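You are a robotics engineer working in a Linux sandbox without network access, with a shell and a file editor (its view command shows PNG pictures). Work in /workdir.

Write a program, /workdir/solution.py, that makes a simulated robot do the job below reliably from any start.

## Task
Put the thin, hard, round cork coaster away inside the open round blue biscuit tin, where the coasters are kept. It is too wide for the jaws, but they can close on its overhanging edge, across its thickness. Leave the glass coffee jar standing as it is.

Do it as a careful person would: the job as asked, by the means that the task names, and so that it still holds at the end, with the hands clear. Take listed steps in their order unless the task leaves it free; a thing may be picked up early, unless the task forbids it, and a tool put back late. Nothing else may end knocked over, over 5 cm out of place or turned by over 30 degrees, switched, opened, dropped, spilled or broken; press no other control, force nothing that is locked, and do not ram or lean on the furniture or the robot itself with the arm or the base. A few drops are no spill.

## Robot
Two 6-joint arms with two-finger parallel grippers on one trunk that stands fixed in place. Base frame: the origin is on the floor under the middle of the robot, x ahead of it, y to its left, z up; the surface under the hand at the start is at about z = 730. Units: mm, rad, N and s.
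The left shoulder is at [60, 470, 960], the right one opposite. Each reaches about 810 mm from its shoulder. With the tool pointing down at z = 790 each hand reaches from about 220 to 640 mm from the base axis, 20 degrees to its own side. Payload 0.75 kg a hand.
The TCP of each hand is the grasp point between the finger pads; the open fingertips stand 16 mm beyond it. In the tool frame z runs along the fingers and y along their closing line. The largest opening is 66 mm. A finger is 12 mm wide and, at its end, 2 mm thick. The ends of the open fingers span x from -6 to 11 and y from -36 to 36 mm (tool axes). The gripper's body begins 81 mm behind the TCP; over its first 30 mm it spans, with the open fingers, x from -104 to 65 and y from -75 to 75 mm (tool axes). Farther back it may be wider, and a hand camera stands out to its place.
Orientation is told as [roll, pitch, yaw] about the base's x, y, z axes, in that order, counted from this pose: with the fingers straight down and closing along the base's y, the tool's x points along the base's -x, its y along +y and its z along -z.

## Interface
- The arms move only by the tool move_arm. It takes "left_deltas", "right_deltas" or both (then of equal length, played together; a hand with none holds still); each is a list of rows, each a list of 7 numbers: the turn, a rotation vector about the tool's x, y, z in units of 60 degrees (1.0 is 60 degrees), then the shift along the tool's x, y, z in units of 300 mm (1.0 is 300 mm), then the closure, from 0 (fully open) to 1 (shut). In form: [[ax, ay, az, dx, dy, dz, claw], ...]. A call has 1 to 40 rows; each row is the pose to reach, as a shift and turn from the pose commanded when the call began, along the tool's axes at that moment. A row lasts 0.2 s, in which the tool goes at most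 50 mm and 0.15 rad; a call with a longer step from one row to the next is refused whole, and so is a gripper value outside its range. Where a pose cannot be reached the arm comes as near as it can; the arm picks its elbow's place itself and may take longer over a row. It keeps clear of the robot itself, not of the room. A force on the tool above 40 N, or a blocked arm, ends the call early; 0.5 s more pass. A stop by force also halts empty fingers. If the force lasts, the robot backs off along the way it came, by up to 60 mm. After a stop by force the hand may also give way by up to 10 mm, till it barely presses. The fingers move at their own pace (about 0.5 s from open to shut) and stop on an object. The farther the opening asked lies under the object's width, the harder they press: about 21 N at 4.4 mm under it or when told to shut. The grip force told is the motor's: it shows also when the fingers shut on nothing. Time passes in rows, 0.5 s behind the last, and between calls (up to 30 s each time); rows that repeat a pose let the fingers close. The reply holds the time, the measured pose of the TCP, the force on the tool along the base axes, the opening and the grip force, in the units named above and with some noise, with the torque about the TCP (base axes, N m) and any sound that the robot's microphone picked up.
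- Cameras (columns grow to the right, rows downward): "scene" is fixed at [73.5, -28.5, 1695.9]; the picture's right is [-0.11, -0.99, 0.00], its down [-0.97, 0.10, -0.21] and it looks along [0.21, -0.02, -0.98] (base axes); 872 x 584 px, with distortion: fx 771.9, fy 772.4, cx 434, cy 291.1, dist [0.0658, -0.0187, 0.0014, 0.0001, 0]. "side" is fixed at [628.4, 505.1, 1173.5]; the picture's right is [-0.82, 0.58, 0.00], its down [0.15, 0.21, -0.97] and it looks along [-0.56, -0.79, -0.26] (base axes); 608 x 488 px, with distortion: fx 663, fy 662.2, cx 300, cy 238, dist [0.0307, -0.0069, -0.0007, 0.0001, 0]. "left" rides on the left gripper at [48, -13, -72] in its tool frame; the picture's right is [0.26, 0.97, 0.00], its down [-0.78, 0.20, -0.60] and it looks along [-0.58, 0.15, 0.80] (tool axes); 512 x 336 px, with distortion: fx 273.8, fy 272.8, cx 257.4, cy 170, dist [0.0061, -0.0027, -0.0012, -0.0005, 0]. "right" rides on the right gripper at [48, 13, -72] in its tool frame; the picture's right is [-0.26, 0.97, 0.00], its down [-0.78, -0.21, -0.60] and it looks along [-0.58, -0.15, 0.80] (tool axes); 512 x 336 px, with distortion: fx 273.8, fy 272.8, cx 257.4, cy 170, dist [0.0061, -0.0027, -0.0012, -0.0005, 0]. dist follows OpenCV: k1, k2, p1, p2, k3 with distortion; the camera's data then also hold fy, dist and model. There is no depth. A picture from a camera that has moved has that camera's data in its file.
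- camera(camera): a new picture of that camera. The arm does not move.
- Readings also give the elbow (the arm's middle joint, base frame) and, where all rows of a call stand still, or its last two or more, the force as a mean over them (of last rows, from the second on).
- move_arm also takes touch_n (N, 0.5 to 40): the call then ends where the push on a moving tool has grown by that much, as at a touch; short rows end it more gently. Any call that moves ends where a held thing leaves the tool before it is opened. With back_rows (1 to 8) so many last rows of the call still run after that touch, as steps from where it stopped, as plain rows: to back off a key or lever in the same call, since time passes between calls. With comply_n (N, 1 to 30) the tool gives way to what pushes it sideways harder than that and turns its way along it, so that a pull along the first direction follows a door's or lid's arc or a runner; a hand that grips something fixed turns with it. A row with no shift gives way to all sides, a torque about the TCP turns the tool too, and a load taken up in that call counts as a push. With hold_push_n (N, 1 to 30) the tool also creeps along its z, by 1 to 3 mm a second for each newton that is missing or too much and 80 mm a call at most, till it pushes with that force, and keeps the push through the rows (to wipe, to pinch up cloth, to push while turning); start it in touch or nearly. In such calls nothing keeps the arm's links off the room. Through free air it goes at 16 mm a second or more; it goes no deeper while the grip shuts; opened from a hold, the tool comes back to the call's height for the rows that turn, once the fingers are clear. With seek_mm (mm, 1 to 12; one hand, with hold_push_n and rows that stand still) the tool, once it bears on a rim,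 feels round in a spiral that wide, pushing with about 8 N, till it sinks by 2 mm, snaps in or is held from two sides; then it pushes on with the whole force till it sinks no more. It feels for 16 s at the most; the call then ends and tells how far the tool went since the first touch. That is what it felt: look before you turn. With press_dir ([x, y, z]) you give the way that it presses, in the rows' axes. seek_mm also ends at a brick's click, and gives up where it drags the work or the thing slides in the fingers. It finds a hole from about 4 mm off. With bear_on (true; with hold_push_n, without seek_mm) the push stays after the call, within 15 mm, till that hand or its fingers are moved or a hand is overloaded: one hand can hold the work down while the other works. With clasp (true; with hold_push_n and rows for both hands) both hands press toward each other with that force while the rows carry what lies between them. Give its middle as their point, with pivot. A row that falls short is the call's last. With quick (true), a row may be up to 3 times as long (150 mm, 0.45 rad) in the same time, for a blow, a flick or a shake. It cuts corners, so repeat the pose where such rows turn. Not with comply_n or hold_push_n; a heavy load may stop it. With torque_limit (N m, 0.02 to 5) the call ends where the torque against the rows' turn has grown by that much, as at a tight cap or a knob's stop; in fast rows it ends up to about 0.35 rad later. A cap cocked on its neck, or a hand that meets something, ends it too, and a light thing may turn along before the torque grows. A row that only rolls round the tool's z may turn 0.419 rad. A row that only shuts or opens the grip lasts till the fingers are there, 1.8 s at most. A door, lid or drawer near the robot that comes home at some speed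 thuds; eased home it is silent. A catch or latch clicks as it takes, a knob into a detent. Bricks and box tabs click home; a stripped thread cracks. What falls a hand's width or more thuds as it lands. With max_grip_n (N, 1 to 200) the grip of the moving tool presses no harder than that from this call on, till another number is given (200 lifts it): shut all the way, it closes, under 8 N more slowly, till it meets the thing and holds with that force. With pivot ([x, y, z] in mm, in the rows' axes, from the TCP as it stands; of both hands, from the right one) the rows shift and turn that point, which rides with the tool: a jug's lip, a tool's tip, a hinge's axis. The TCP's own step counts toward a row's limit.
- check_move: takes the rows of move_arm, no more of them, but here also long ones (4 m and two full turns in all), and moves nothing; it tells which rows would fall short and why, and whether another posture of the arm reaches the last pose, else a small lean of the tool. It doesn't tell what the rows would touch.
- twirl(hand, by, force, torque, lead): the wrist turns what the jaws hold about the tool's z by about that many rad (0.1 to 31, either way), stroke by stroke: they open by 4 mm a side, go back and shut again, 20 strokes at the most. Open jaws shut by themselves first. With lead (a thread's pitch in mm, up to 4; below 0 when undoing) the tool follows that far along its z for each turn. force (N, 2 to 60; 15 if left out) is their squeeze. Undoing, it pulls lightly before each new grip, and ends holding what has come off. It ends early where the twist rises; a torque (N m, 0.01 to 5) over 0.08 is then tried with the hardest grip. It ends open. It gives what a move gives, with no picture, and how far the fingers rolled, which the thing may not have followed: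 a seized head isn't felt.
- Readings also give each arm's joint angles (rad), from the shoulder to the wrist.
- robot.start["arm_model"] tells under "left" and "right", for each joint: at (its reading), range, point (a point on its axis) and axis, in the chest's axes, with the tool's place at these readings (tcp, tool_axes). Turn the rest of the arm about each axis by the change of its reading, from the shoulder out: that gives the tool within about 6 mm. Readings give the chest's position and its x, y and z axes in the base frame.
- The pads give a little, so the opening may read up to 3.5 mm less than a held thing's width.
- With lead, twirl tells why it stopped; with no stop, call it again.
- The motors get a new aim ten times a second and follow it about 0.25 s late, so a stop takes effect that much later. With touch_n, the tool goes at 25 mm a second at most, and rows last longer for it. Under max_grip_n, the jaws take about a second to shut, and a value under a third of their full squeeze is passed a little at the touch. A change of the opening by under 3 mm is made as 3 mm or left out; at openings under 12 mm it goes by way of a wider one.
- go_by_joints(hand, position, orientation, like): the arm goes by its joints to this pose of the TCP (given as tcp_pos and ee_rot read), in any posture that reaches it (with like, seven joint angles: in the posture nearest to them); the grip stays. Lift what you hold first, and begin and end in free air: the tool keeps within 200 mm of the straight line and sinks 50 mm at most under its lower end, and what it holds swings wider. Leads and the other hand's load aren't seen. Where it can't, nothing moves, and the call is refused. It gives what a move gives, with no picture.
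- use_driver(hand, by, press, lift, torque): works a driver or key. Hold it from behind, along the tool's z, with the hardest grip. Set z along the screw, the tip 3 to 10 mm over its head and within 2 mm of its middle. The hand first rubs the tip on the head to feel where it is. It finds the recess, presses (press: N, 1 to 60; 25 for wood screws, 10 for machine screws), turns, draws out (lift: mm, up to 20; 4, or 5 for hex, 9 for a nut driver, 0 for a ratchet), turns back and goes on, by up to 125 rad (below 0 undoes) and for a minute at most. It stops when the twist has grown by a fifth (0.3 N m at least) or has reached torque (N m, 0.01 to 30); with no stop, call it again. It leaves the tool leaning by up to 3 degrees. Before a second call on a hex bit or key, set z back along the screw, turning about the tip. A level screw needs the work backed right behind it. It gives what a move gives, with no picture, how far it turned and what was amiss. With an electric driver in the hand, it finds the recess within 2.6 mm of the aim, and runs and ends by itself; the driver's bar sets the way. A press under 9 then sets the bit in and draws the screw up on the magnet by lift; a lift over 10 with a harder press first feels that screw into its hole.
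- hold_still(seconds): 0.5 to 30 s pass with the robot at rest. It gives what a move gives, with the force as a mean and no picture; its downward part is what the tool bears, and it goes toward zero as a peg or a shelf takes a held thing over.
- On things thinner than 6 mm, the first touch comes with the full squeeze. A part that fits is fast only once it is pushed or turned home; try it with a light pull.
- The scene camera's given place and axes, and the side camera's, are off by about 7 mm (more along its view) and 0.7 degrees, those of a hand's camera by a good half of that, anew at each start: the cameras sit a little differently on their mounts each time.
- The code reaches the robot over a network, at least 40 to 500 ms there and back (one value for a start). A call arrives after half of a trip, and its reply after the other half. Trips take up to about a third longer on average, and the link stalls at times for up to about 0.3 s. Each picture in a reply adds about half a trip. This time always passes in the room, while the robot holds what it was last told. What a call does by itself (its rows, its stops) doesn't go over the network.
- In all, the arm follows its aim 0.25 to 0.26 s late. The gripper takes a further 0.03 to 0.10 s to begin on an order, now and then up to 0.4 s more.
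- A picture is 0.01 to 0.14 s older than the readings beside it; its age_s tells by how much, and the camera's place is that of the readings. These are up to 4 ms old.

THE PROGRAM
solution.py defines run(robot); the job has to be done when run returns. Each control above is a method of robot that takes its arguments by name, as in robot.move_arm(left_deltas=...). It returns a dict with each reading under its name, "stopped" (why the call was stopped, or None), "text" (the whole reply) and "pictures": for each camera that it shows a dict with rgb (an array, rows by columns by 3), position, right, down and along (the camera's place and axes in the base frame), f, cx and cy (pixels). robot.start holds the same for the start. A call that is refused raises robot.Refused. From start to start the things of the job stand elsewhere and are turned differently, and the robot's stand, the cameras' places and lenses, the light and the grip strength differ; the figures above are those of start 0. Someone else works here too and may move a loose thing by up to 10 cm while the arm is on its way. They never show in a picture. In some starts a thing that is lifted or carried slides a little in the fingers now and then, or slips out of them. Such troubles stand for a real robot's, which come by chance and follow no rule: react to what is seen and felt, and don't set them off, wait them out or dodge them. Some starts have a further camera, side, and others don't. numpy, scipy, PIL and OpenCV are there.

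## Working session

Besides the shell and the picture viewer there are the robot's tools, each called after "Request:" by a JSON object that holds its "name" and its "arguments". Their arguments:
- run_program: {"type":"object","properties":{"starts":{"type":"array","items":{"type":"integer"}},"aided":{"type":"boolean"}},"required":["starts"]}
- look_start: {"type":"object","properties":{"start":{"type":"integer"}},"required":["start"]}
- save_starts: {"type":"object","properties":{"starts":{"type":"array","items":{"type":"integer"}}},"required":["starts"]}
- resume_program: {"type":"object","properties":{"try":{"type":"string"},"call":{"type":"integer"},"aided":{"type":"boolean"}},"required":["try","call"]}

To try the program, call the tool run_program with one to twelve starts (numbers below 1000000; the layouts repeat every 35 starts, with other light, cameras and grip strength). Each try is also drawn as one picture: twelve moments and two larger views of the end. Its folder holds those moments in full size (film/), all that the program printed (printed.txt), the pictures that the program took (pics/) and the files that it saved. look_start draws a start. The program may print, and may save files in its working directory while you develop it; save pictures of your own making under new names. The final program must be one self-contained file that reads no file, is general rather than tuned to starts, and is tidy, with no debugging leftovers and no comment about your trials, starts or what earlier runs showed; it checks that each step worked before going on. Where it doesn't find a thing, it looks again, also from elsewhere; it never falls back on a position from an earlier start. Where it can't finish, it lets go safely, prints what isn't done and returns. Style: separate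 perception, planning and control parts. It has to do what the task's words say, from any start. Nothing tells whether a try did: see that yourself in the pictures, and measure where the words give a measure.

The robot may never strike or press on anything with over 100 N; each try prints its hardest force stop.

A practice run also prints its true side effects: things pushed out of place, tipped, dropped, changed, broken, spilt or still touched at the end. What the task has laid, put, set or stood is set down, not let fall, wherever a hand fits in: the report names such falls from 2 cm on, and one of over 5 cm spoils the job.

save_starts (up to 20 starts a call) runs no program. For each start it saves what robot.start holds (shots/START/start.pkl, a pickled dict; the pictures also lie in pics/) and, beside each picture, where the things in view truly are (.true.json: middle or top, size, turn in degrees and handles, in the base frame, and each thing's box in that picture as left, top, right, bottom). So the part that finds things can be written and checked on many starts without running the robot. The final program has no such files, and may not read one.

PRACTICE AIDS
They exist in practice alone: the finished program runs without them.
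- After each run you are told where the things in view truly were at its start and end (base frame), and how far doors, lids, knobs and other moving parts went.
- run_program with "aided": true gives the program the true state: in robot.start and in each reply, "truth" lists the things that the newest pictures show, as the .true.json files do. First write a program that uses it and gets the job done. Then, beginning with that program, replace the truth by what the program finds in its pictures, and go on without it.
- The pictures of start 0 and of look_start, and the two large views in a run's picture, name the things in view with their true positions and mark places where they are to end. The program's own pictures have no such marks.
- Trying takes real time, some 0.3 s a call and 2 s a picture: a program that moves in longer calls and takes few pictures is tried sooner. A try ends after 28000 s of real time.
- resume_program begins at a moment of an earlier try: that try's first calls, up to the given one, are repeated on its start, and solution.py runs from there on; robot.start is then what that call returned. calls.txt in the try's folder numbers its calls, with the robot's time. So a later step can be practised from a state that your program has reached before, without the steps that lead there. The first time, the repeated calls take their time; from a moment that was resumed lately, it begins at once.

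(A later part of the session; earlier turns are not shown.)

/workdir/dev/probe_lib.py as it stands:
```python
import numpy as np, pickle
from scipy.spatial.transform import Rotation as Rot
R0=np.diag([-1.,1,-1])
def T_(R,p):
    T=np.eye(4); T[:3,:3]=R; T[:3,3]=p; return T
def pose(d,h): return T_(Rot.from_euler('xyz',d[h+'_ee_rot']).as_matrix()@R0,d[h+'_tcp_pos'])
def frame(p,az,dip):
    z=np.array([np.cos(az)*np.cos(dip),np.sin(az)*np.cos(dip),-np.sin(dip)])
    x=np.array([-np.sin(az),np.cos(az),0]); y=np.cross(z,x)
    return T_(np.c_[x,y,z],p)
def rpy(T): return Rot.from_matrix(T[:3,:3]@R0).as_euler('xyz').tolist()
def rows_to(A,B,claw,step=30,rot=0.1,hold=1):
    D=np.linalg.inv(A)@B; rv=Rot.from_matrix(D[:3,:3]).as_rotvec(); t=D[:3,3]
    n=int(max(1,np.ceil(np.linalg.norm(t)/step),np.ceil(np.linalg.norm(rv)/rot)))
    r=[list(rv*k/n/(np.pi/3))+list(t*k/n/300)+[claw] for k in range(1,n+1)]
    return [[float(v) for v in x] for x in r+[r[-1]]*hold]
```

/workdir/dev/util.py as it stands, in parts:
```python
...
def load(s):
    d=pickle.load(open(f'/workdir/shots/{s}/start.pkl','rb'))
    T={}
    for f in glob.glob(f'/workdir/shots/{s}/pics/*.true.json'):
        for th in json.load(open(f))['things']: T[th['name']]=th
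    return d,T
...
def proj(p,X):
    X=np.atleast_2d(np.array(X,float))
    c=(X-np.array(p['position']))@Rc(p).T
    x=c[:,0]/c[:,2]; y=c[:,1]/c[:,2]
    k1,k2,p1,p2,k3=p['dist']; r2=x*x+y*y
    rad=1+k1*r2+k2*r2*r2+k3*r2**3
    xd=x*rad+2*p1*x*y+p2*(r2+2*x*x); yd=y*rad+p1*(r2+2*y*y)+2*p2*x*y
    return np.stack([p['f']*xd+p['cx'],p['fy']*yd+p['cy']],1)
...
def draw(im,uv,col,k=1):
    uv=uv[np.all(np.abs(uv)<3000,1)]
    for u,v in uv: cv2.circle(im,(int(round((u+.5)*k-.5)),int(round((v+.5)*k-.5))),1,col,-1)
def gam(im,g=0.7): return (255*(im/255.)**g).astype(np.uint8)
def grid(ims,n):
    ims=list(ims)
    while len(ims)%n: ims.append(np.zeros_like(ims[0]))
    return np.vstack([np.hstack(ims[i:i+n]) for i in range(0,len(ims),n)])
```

```bash
cd /workdir; ls runs/003_start7 runs/003_start7/pics; cat runs/003_start7/calls.txt; grep -E "^---|^cmd|right_tcp|right_ee|right_joint|clock|right_width|pics \['" runs/003_start7/printed.txt | head -120; head -c 1500 runs/003_start7/printed.txt; grep -m2 keys runs/003_start7/printed.txt
```

```text
runs/003_start7:
calls.txt
film
film.png
log.pkl
pics
printed.txt
solution.py

runs/003_start7/pics:
000_left.json
000_left.png
000_right.json
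000_right.png
000_scene.json
000_scene.png
000_side.json
000_side.png
005_right.json
005_right.png
006_side.json
006_side.png
007_scene.json
007_scene.png
009_right.json
009_right.png
010_side.json
010_side.png
011_scene.json
011_scene.png
013_right.json
013_right.png
014_side.json
014_side.png
016_right.json
016_right.png
017_side.json
017_side.png
020_right.json
020_right.png
021_side.json
021_side.png
023_right.json
023_right.png
024_side.json
024_side.png
026_right.json
026_right.png
027_side.json
027_side.png
030_right.json
030_right.png
031_side.json
031_side.png
032_scene.json
032_scene.png
1 1.1 s move_arm
2 3.7 s move_arm
3 6.6 s go_by_joints
4 6.9 s camera
5 7.4 s camera
6 7.8 s camera
7 10.0 s move_arm
8 10.3 s camera
9 10.7 s camera
10 11.2 s camera
11 12.8 s move_arm
12 13.1 s camera
13 13.5 s camera
14 15.1 s move_arm
15 15.3 s camera
16 15.8 s camera
17 17.4 s move_arm
18 17.6 s camera
19 18.1 s camera
20 19.6 s move_arm
21 19.9 s camera
22 20.4 s camera
23 21.9 s move_arm
24 22.2 s camera
25 22.7 s camera
26 24.4 s move_arm
27 24.7 s camera
28 25.2 s camera
29 25.6 s camera
30 26.1 s check_move
--- lup
clock: 1.1
right_tcp_pos: [335.5, -250.4, 1104.5]
right_ee_rot: [-0.007, 0.005, 0.0]
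right_width: 65.9
right_joint angles: [0.674, -0.007, 0.0, 1.431, 0.0, 1.726, 0.674]
pics [] keys ['stopped', 'clock', 'left_tcp_pos', 'left_ee_rot', 'left_ft_force', 'left_moment', 'left_width', 'left_grasp_force', 'left_joint angles', 'left_elbow', 'right_tcp_pos', 'right_ee_rot', 'right_ft_force', 'right_moment', 'right_width', 'right_grasp_force', 'right_joint angles', 'right_elbow', "left joints allow a turn about the tool's z of", 'chest position', 'chest axes', 'truth']
--- laway
clock: 3.7
right_tcp_pos: [335.5, -250.4, 1104.5]
right_ee_rot: [-0.005, 0.005, 0.0]
right_width: 65.9
right_joint angles: [0.674, -0.007, 0.0, 1.431, 0.0, 1.726, 0.674]
pics [] keys ['stopped', 'clock', 'left_tcp_pos', 'left_ee_rot', 'left_ft_force', 'left_moment', 'left_width', 'left_grasp_force', 'left_joint angles', 'left_elbow', 'right_tcp_pos', 'right_ee_rot', 'right_ft_force', 'right_moment', 'right_width', 'right_grasp_force', 'right_joint angles', 'right_elbow', "left joints allow a turn about the tool's z of", 'chest position', 'chest axes', 'truth']
--- gbj
clock: 6.6
right_tcp_pos: [311.9, -67.0, 1032.7]
right_ee_rot: [1.094, 0.002, -0.56]
right_width: 65.9
right_joint angles: [1.012, -0.091, 0.0, 2.145, 0.185, -0.007, 1.388]
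cmd [ 310.13787591  -68.30799927 1049.        ] [1.134464013796314, 0.0, -0.5569513273826003]
--- A right
pics ['right'] keys 
--- A side
pics ['side'] keys 
--- A scene
pics ['scene'] keys 
--- B
clock: 10.0
right_tcp_pos: [329.2, -36.8, 932.3]
right_ee_rot: [1.548, 0.002, -0.555]
right_width: 65.9
right_joint angles: [1.014, 0.435, 0.0, 2.258, -0.002, -1.1, 1.573]
cmd [331.28190511 -34.35317591 939.        ] [1.5707963267948966, 0.0, -0.5569513273826003]
--- B right
pics ['right'] keys 
--- B side
pics ['side'] keys 
--- B scene
pics ['scene'] keys 
--- claw0.25
clock: 12.8
right_tcp_pos: [329.3, -36.3, 932.5]
right_ee_rot: [1.552, 0.002, -0.553]
right_width: 50.0
right_joint angles: [1.014, 0.436, 0.0, 2.257, -0.003, -1.103, 1.574]
--- claw0.25 right
pics ['right'] keys 
--- claw0.25 side
pics ['side'] keys 
--- claw0.5
clock: 15.1
right_tcp_pos: [331.0, -36.9, 932.8]
right_ee_rot: [1.552, 0.002, -0.564]
right_width: 33.1
right_joint angles: [1.014, 0.436, 0.0, 2.255, 0.007, -1.103, 1.567]
--- claw0.5 right
pics ['right'] keys 
--- claw0.5 side
pics ['side'] keys 
--- claw0.75
clock: 17.4
right_tcp_pos: [329.4, -35.6, 932.8]
right_ee_rot: [1.553, -0.003, -0.555]
right_width: 15.8
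right_joint angles: [1.016, 0.438, 0.0, 2.253, -0.002, -1.103, 1.567]
--- claw0.75 right
pics ['right'] keys 
--- claw0.75 side
pics ['side'] keys 
--- claw1.0
clock: 19.6
right_tcp_pos: [329.5, -35.4, 933.3]
right_ee_rot: [1.555, 0.0, -0.555]
right_width: 0.0
right_joint angles: [1.014, 0.438, 0.0, 2.253, -0.002, -1.105, 1.571]
--- claw1.0 right
pics ['right'] keys 
--- claw1.0 side
pics ['side'] keys 
--- claw0.5
clock: 21.9
right_tcp_pos: [329.7, -35.3, 933.3]
right_ee_rot: [1.557, 0.0, -0.555]
right_width: 33.1
right_joint angles: [1.014, 0.438, 0.0, 2.251, -0.002, -1.105, 1.571]
--- claw0.5 right
pics ['right'] keys 
--- claw0.5 side
pics ['side'] keys 
--- C
clock: 24.4
right_tcp_pos: [344.9, -11.1, 908.3]
right_ee_rot: [1.555, 0.0, -0.555]
right_width: 33.1
right_joint angles: [1.016, 0.564, 0.0, 2.131, -0.002, -1.107, 1.571]
cmd [347.13992701  -8.8870584  914.        ] [1.5707963267948966, 0.0, -0.5569513273826003]
--- C right
pics ['right'] keys 
--- C side
pics ['side'] keys 
--- C scene
pics ['scene'] keys 
[{'name': 'coaster', 'centre': [400.0, 76.0, 899.0], 'size': [100.0, 100.0, 6.0], 'yaw': -90.0, 'tilt': 0, 'foot_top_z': [896.0, 902.0]}, {'name': 'biscuit tin', 'centre': [449.0, -282.0, 772.0], 'size': [196.0, 196.0, 85.0], 'yaw': 73.0, 'tilt': 0, 'foot_top_z': [730.0, 815.0]}, {'name': 'lid', 'centre': [400.0, 76.0, 883.0], 'size': [66.0, 65.0, 26.0], 'yaw': -90.0, 'tilt': 0, 'foot_top_z': [870.0, 896.0]}, {'name': 'coffee jar', 'centre': [400.0, 76.0, 811.0], 'size': [80.0, 80.0, 163.0], 'yaw': -90.0, 'tilt': 0, 'foot_top_z': [730.0, 893.0]}, {'name': 'kettle switch', 'centre': [726.0, -300.0, 929.0], 'handles': [[725.0, -310.0, 933.0]], 'moves': 'turns', 'axis': [0.99, -0.15, 0.0], 'pivot': [729.0, -283.0, 927.0], 'now': -0.0, 'shut_open': [0.0, 14.0]},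 {'name': 'cup', 'centre': [614.0, -21.0, 767.0], 'size': [122.0, 92.0, 64.0], 'yaw': -86.0, 'tilt': 0, 'foot_top_z': [735.0, 800.0]}, {'name': 'kettle lid', 'centre': [740.0, -210.0, 924.0], 'handles': [[740.0, -210.0, 935.0]], 'moves': 'turns', 'axis': [0.99, -0.15, 0.0], 'pivot': [732.0, -262.0, 925.0], 'now': -0.0, 'shut_open': [0.0, 82.0]}]
--- lup
clock: 1.1
left_tcp_pos: [284.6, 52.1, 1083.6]
left_ee_rot: [0.0, 0.002, -0.002]
left_ft_force: [-12.1, 22.5, -13.4]
left_moment: [-0.36, -0.23, 0.02]
left_width: 65.9
left_grasp_force: 0.1
left_joint angles: [1.077, 0.457, 0.0, 0.843, 0.002, 1.843, 1.075]
left_elbow: [148.0, 306.1, 1203.1]
right_tcp_pos: [335.5, -250.4, 1104.5]
right_ee_rot: [-0.007, 0.005, 0.0]
right_ft_fpics [] keys ['stopped', 'clock', 'left_tcp_pos', 'left_ee_rot', 'left_ft_force', 'left_moment', 'left_width', 'left_grasp_force', 'left_joint angles', 'left_elbow', 'right_tcp_pos', 'right_ee_rot', 'right_ft_force', 'right_moment', 'right_width', 'right_grasp_force', 'right_joint angles', 'right_elbow', "left joints allow a turn about the tool's z of", 'chest position', 'chest axes', 'truth']
pics [] keys ['stopped', 'clock', 'left_tcp_pos', 'left_ee_rot', 'left_ft_force', 'left_moment', 'left_width', 'left_grasp_force', 'left_joint angles', 'left_elbow', 'right_tcp_pos', 'right_ee_rot', 'right_ft_force', 'right_moment', 'right_width', 'right_grasp_force', 'right_joint angles', 'right_elbow', "left joints allow a turn about the tool's z of", 'chest position', 'chest axes', 'truth']
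```

View /workdir/runs/003_start7/film.png

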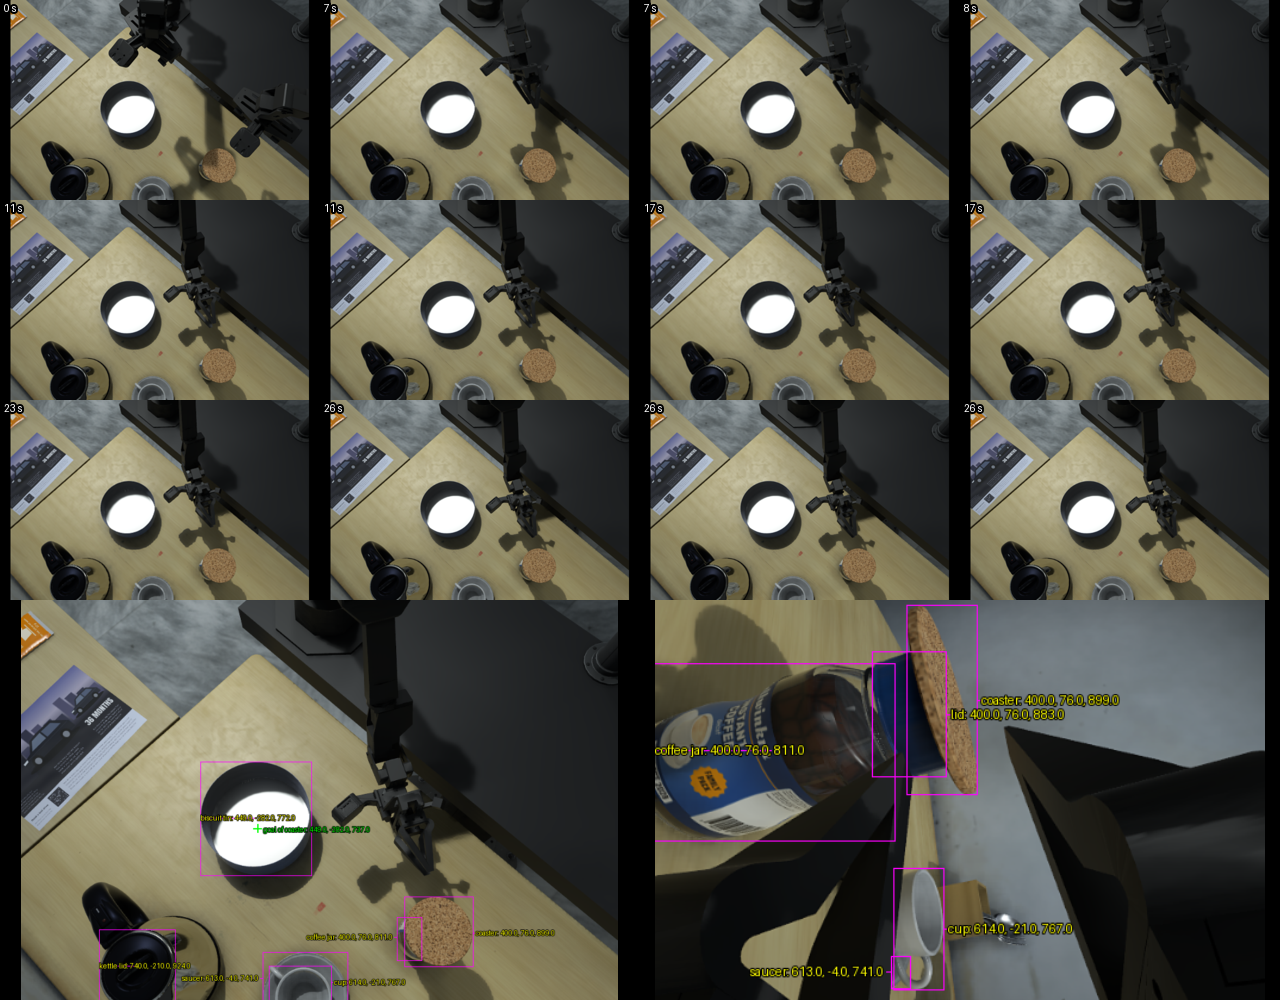

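```bash
cd /workdir/dev; python3 - <<'EOF'
from util import *
R='../runs/003_start7/pics/'
ims=[gam(cv2.imread(R+f'{n:03d}_right.png'),0.6) for n in (5,9,13,16,20,23,26,30,0)]
cv2.imwrite('../viz/a.png',grid(ims,3))
ims=[gam(cv2.imread(R+f'{n:03d}_side.png'),0.5) for n in (6,10,17,24,31,0)]
cv2.imwrite('../viz/b.png',grid(ims,3))
EOF
```

```text
(no output)
```

View /workdir/viz/a.png

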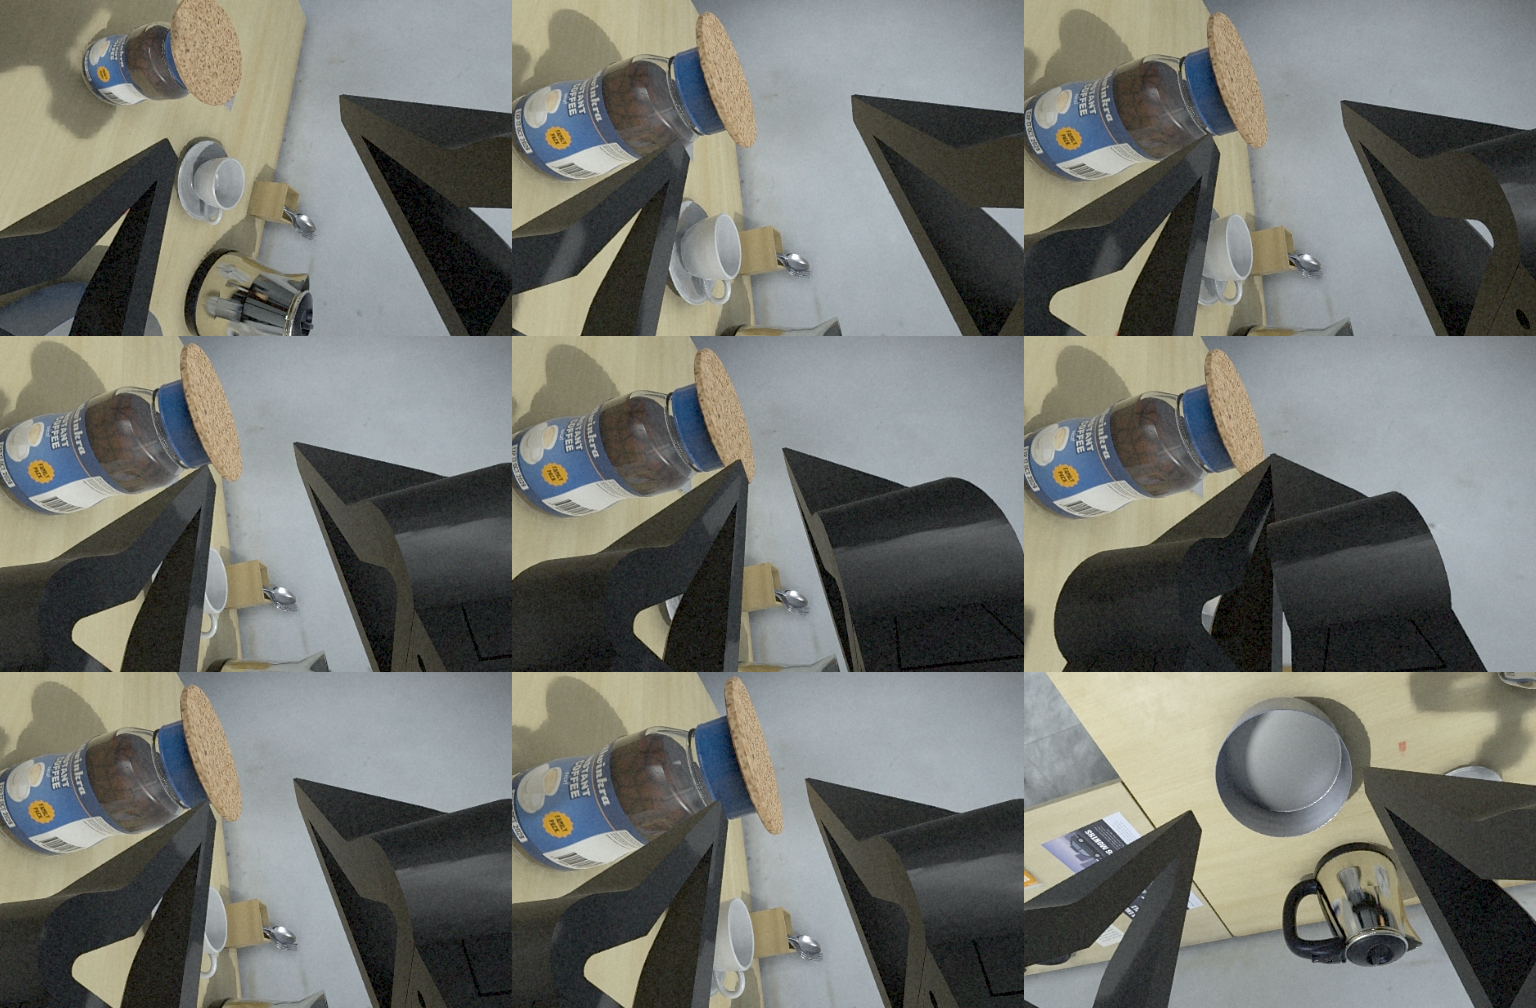

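View /workdir/viz/b.png

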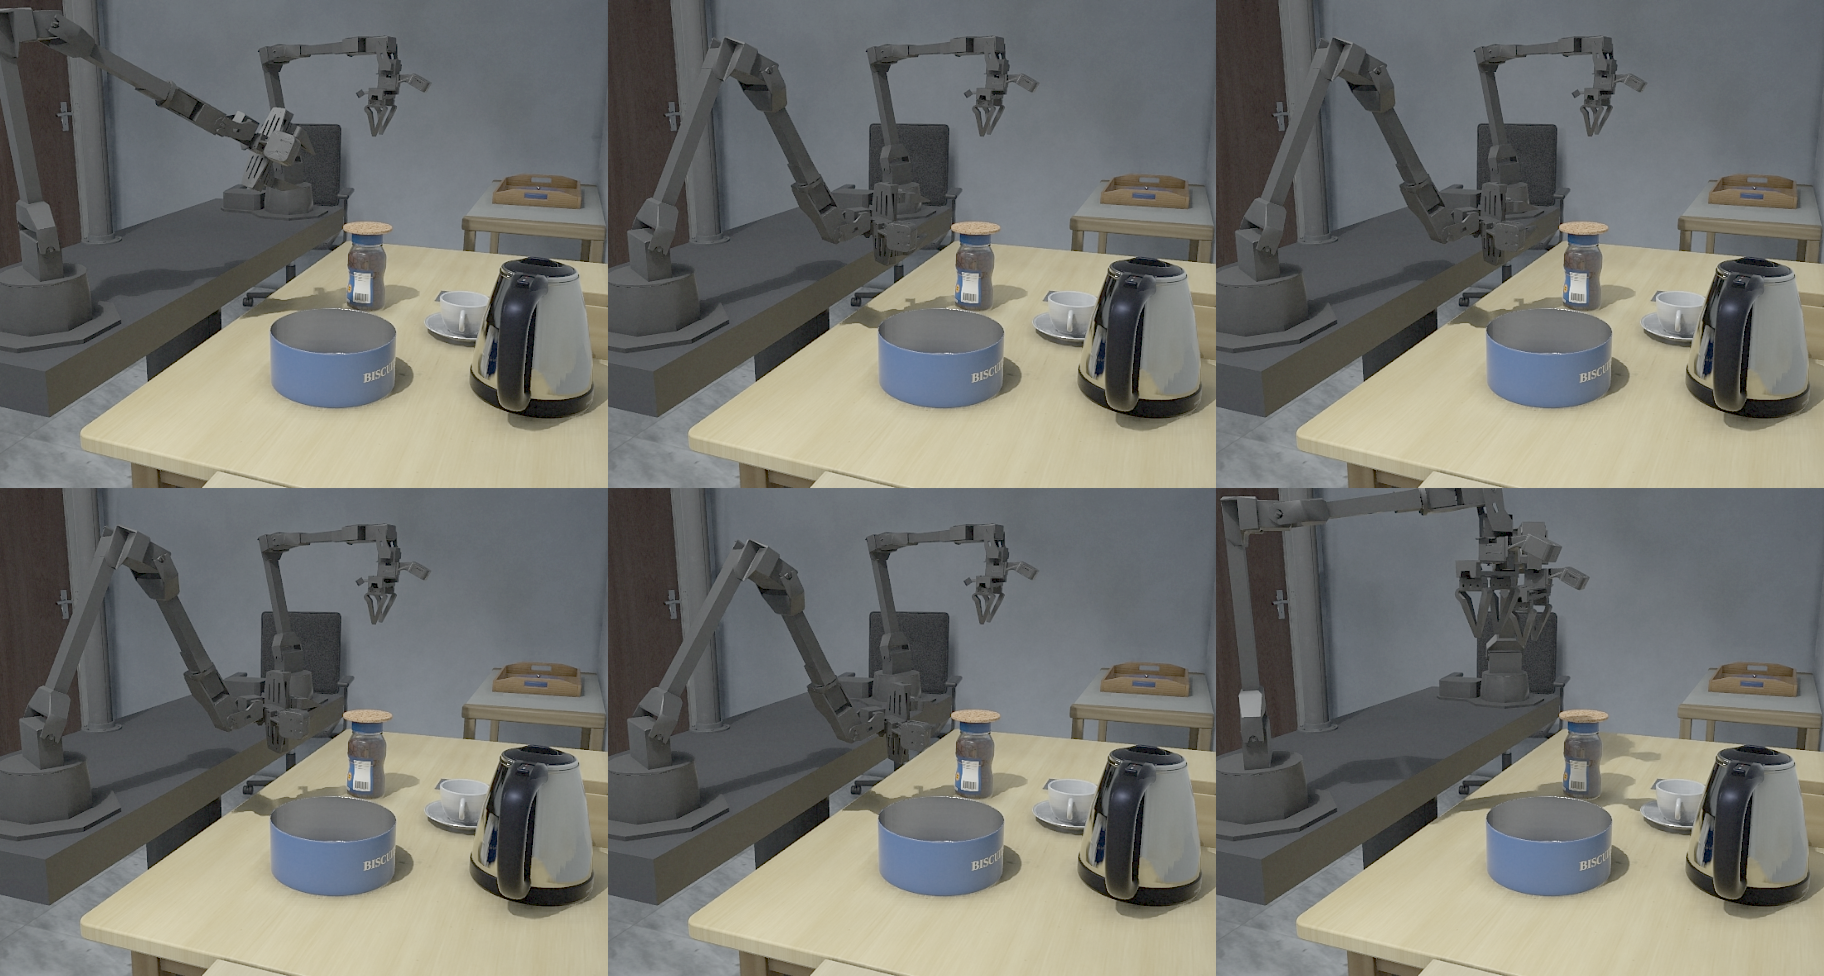

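```bash
cd /workdir; cat dev/probe_lib.py > solution.py; cat >> solution.py <<'EOF'
LOG=[]
def rec(tag,d):
    LOG.append((tag,d)); return d
def run(robot):
    s=robot.start
    try:
        p=s['pictures']['side']; al=np.array(p['along']); az=np.arctan2(al[1],al[0])
        c=np.array(p['position'])+al*420+[0,0,-70]
        Rr=pose(s,'right'); R2=Rr.copy(); R2[:3,3]=[330,-450,1080]
        robot.move_arm(right_deltas=rows_to(Rr,R2,0))
        for yaw in (az+np.pi,az+np.pi/2):
            yaw=(yaw+np.pi)%(2*np.pi)-np.pi
            d=rec('go',robot.go_by_joints(hand='left',position=c.tolist(),orientation=[0,0,float(yaw)]))
            for claw in (0,0.5,1):
                d=rec(f'claw{claw}',robot.move_arm(left_deltas=[[0,0,0,0,0,0,claw]]*2))
                rec('side',robot.camera(camera='side'))
        for x in (100,150,180,200,220,250):
            for z in (880,900,920,940):
                B=frame([x,80,z],np.pi/2,0)
                A=pose(d,'right')
                t=robot.check_move(right_deltas=rows_to(A,B,0.5,step=45,rot=0.14,hold=0))['text']
                print(x,z,t[-300:])
    finally:
        pickle.dump(LOG,open('log.pkl','wb'))
EOF
```

```text
(no output)
```

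Request:
{"name": "run_program", "arguments": {"starts": [0], "aided": true}}

```text
start 0: the program ran to its end; ended at 22 s after 39 calls; force stops 0; side effects: none; picture: runs/004_start0/film.png
truly, at the start (base frame, mm): coaster middle [350.0, 68.0, 899.0], turned -90.0 degrees; biscuit tin middle [291.0, -194.0, 772.0], turned -85.0 degrees; lid middle [350.0, 68.0, 883.0], turned -90.0 degrees; coffee jar middle [350.0, 68.0, 811.0], turned -90.0 degrees; cup middle [564.0, -29.0, 767.0], turned -86.0 degrees; saucer middle [563.0, -12.0, 741.0], turned -90.0 degrees; kettle switch middle [676.0, -308.0, 929.0], turned to -0.0 degrees (shut 0.0, open 14.0); kettle lid middle [690.0, -217.0, 924.0], turned to -0.0 degrees (shut 0.0, open 82.0); silver sachet middle [537.0, 248.0, 733.0]; electric kettle middle [685.0, -252.0, 831.0], turned -99.0 degrees
truly, at the end (base frame, mm): coaster middle [350.0, 68.0, 899.0], turned -90.0 degrees; biscuit tin middle [291.0, -194.0, 772.0], turned -85.0 degrees; lid middle [350.0, 68.0, 883.0], turned -90.0 degrees; coffee jar middle [350.0, 68.0, 811.0], turned -90.0 degrees; silver sachet middle [537.0, 248.0, 733.0]; cup middle [564.0, -29.0, 767.0], turned -86.0 degrees; saucer middle [563.0, -12.0, 741.0], turned -90.0 degrees; kettle switch middle [676.0, -308.0, 929.0], turned to -0.0 degrees (shut 0.0, open 14.0)
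truly, parts that move: kettle switch turns from 0 (shut) to 14 (open) degrees: -0 at the start, -0 to -0 on the way, -0 at the end; kettle lid turns from 0 (shut) to 82 (open) degrees: -0 at the start, -0 to -0 on the way, -0 at the end
100 880 right hand would fall short: row 13, 14 (row 13: the arm would meet the robot's body; short by 12.0 mm and 0.035 rad; no clear posture reaches the last pose from here; it does with the tool turned by [-0.524, 0.0, -0.017] rad about the base axes)
100 900 right hand would fall short: row 14 (row 14: the arm would meet the robot's body; short by 16.0 mm and 0.035 rad; no clear posture reaches the last pose from here; it does with the tool turned by [-0.262, 0.0, 0.0] rad about the base axes)
100 920 every row is in reach
100 940 every row is in reach
150 880 right hand would fall short: row 13, 14 (row 13: the arm would meet the robot's body; short by 9.0 mm and 0.017 rad; no clear posture reaches the last pose from here; it does with the tool turned by [-0.524, 0.0, -0.017] rad about the base axes)
150 900 right hand would fall short: row 14 (row 14: the arm would meet the robot's body; short by 13.0 mm and 0.035 rad; no clear posture reaches the last pose from here; it does with the tool turned by [-0.262, 0.0, 0.0] rad about the base axes)
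150 920 every row is in reach
150 940 every row is in reach
180 880 right hand would fall short: row 14 (row 14: the arm would meet the robot's body; short by 37.0 mm and 0.105 rad; no clear posture reaches the last pose from here; it does with the tool turned by [-0.524, 0.0, -0.017] rad about the base axes)
180 900 right hand would fall short: row 13 (row 13: the arm would meet the robot's body; short by 16.0 mm and 0.035 rad; no clear posture reaches the last pose from here; it does with the tool turned by [-0.262, 0.0, 0.0] rad about the base axes)
180 920 every row is in reach
180 940 every row is in reach
200 880 right hand would fall short: row 13 (row 13: the arm would meet the robot's body; short by 7.0 mm and 0.017 rad; no clear posture reaches the last pose from here; it does with the tool turned by [-0.262, 0.0, 0.0] rad about the base axes)
200 900 every row is in reach
200 920 every row is in reach
200 940 every row is in reach
220 880 every row is in reach
220 900 every row is in reach
220 920 every row is in reach
220 940 every row is in reach
250 880 every row is in reach
250 900 every row is in reach
250 920 every row is in reach
250 940 every row is in reach
```

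```bash
cd /workdir/dev; python3 - <<'EOF'
from util import *
from probe_lib import *
L=pickle.load(open('../runs/004_start0/log.pkl','rb'))
ims=[]
for i,(tag,d) in enumerate(L):
    if tag!='side': continue
    p=d['pictures']['side']; T=pose(L[i-1][1],'left')
    im=gam(p['rgb'][:,:,::-1].copy(),0.5)
    ims.append(im)
    def P(pts): return proj(p,np.array(pts)@T[:3,:3].T+T[:3,3])
    k=len(ims)
    for z in (16,0,-20,-40,-60,-81,-111):
        pts=[[0,y,z] for y in range(-80,81,10)] if k<=3 else [[x,0,z] for x in range(-110,71,10)]
        draw(im,P(pts),(0,255,0))
    draw(im,P([[0,0,0]]),(0,0,255))
cv2.imwrite('../viz/a.png',grid(ims,3))
print(list(d))
EOF
```

```text
['stopped', 'text', 'taken', 'truth', 'pictures']
```

View /workdir/viz/a.png

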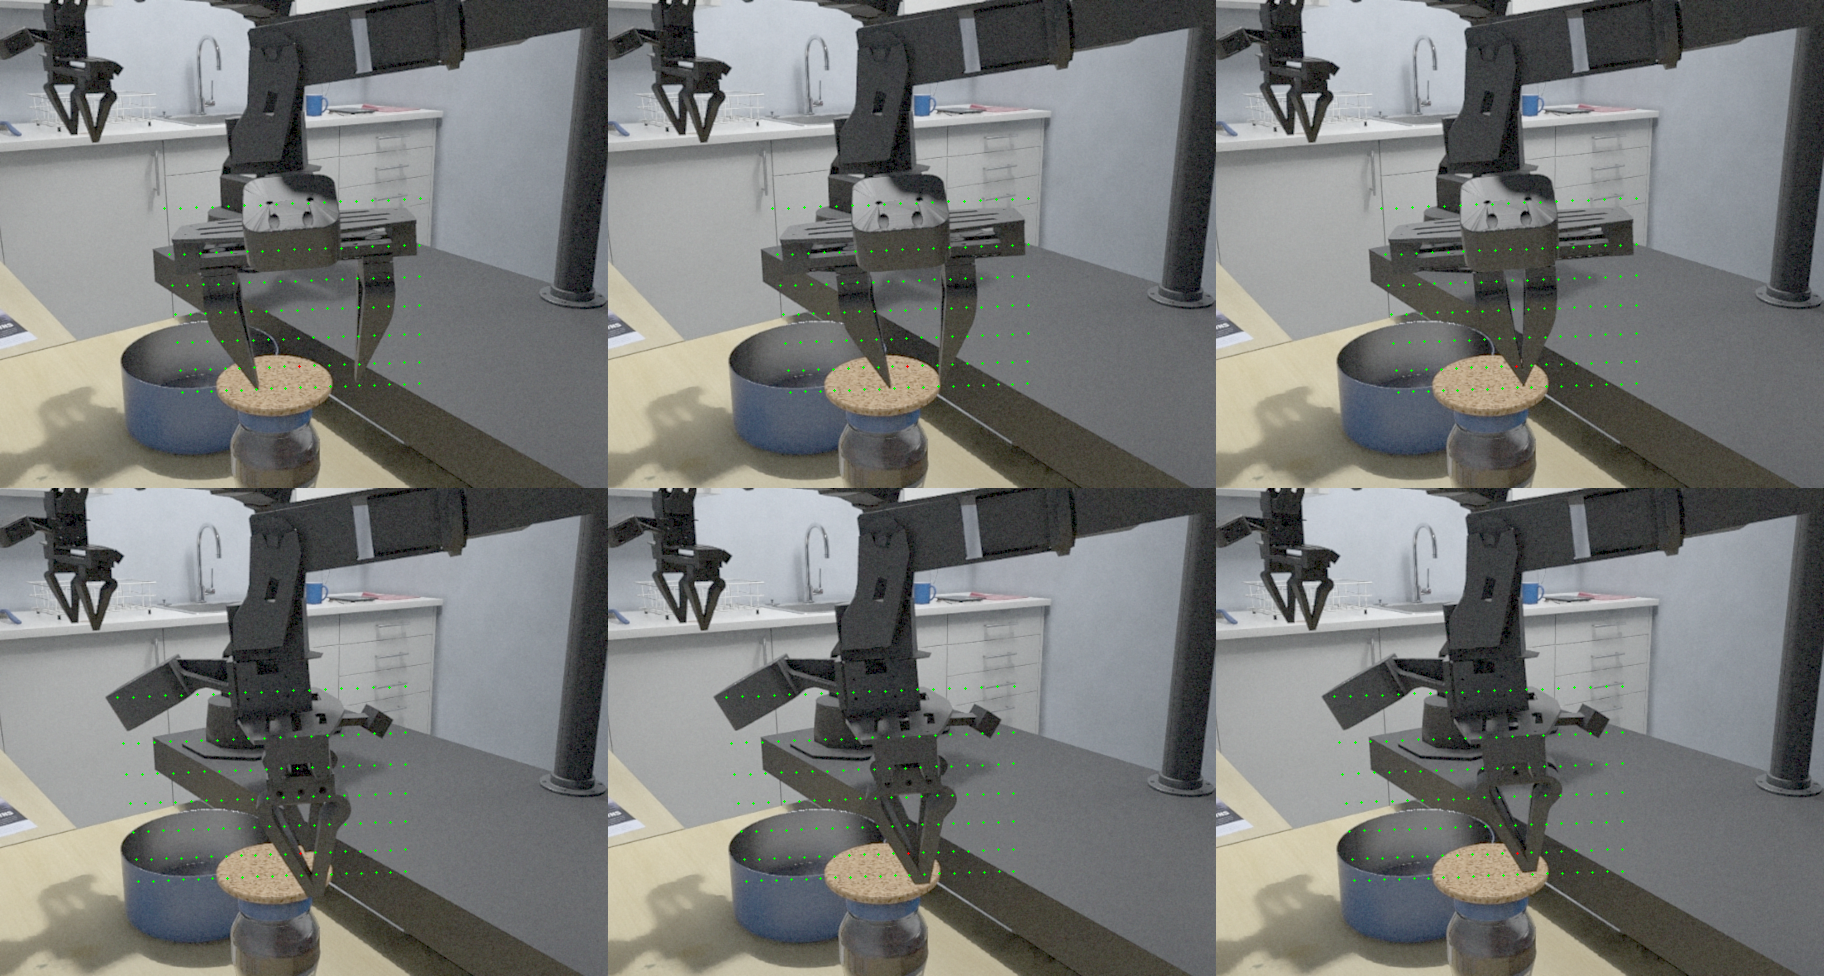

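```bash
cd /workdir/dev; python3 - <<'EOF'
from util import *
R='../runs/003_start7/pics/'
ims=[]
for n in (5,0,13,16):
    im=gam(cv2.imread(R+f'{n:03d}_right.png'),0.5)[80:220,100:420]
    ims.append(cv2.resize(im,None,fx=3,fy=3,interpolation=cv2.INTER_CUBIC))
cv2.imwrite('../viz/a.png',grid(ims,2))
ims=[]
for s in range(20):
    d,T=load(s); im=gam(d['pictures']['right']['rgb'][:,:,::-1].copy(),0.6)
    im=cv2.resize(im,None,fx=.75,fy=.75,interpolation=cv2.INTER_AREA); cv2.putText(im,str(s),(5,20),0,0.7,(0,255,255),2)
    ims.append(im)
cv2.imwrite('../viz/b.png',grid(ims,5))
EOF
```

```text
(no output)
```

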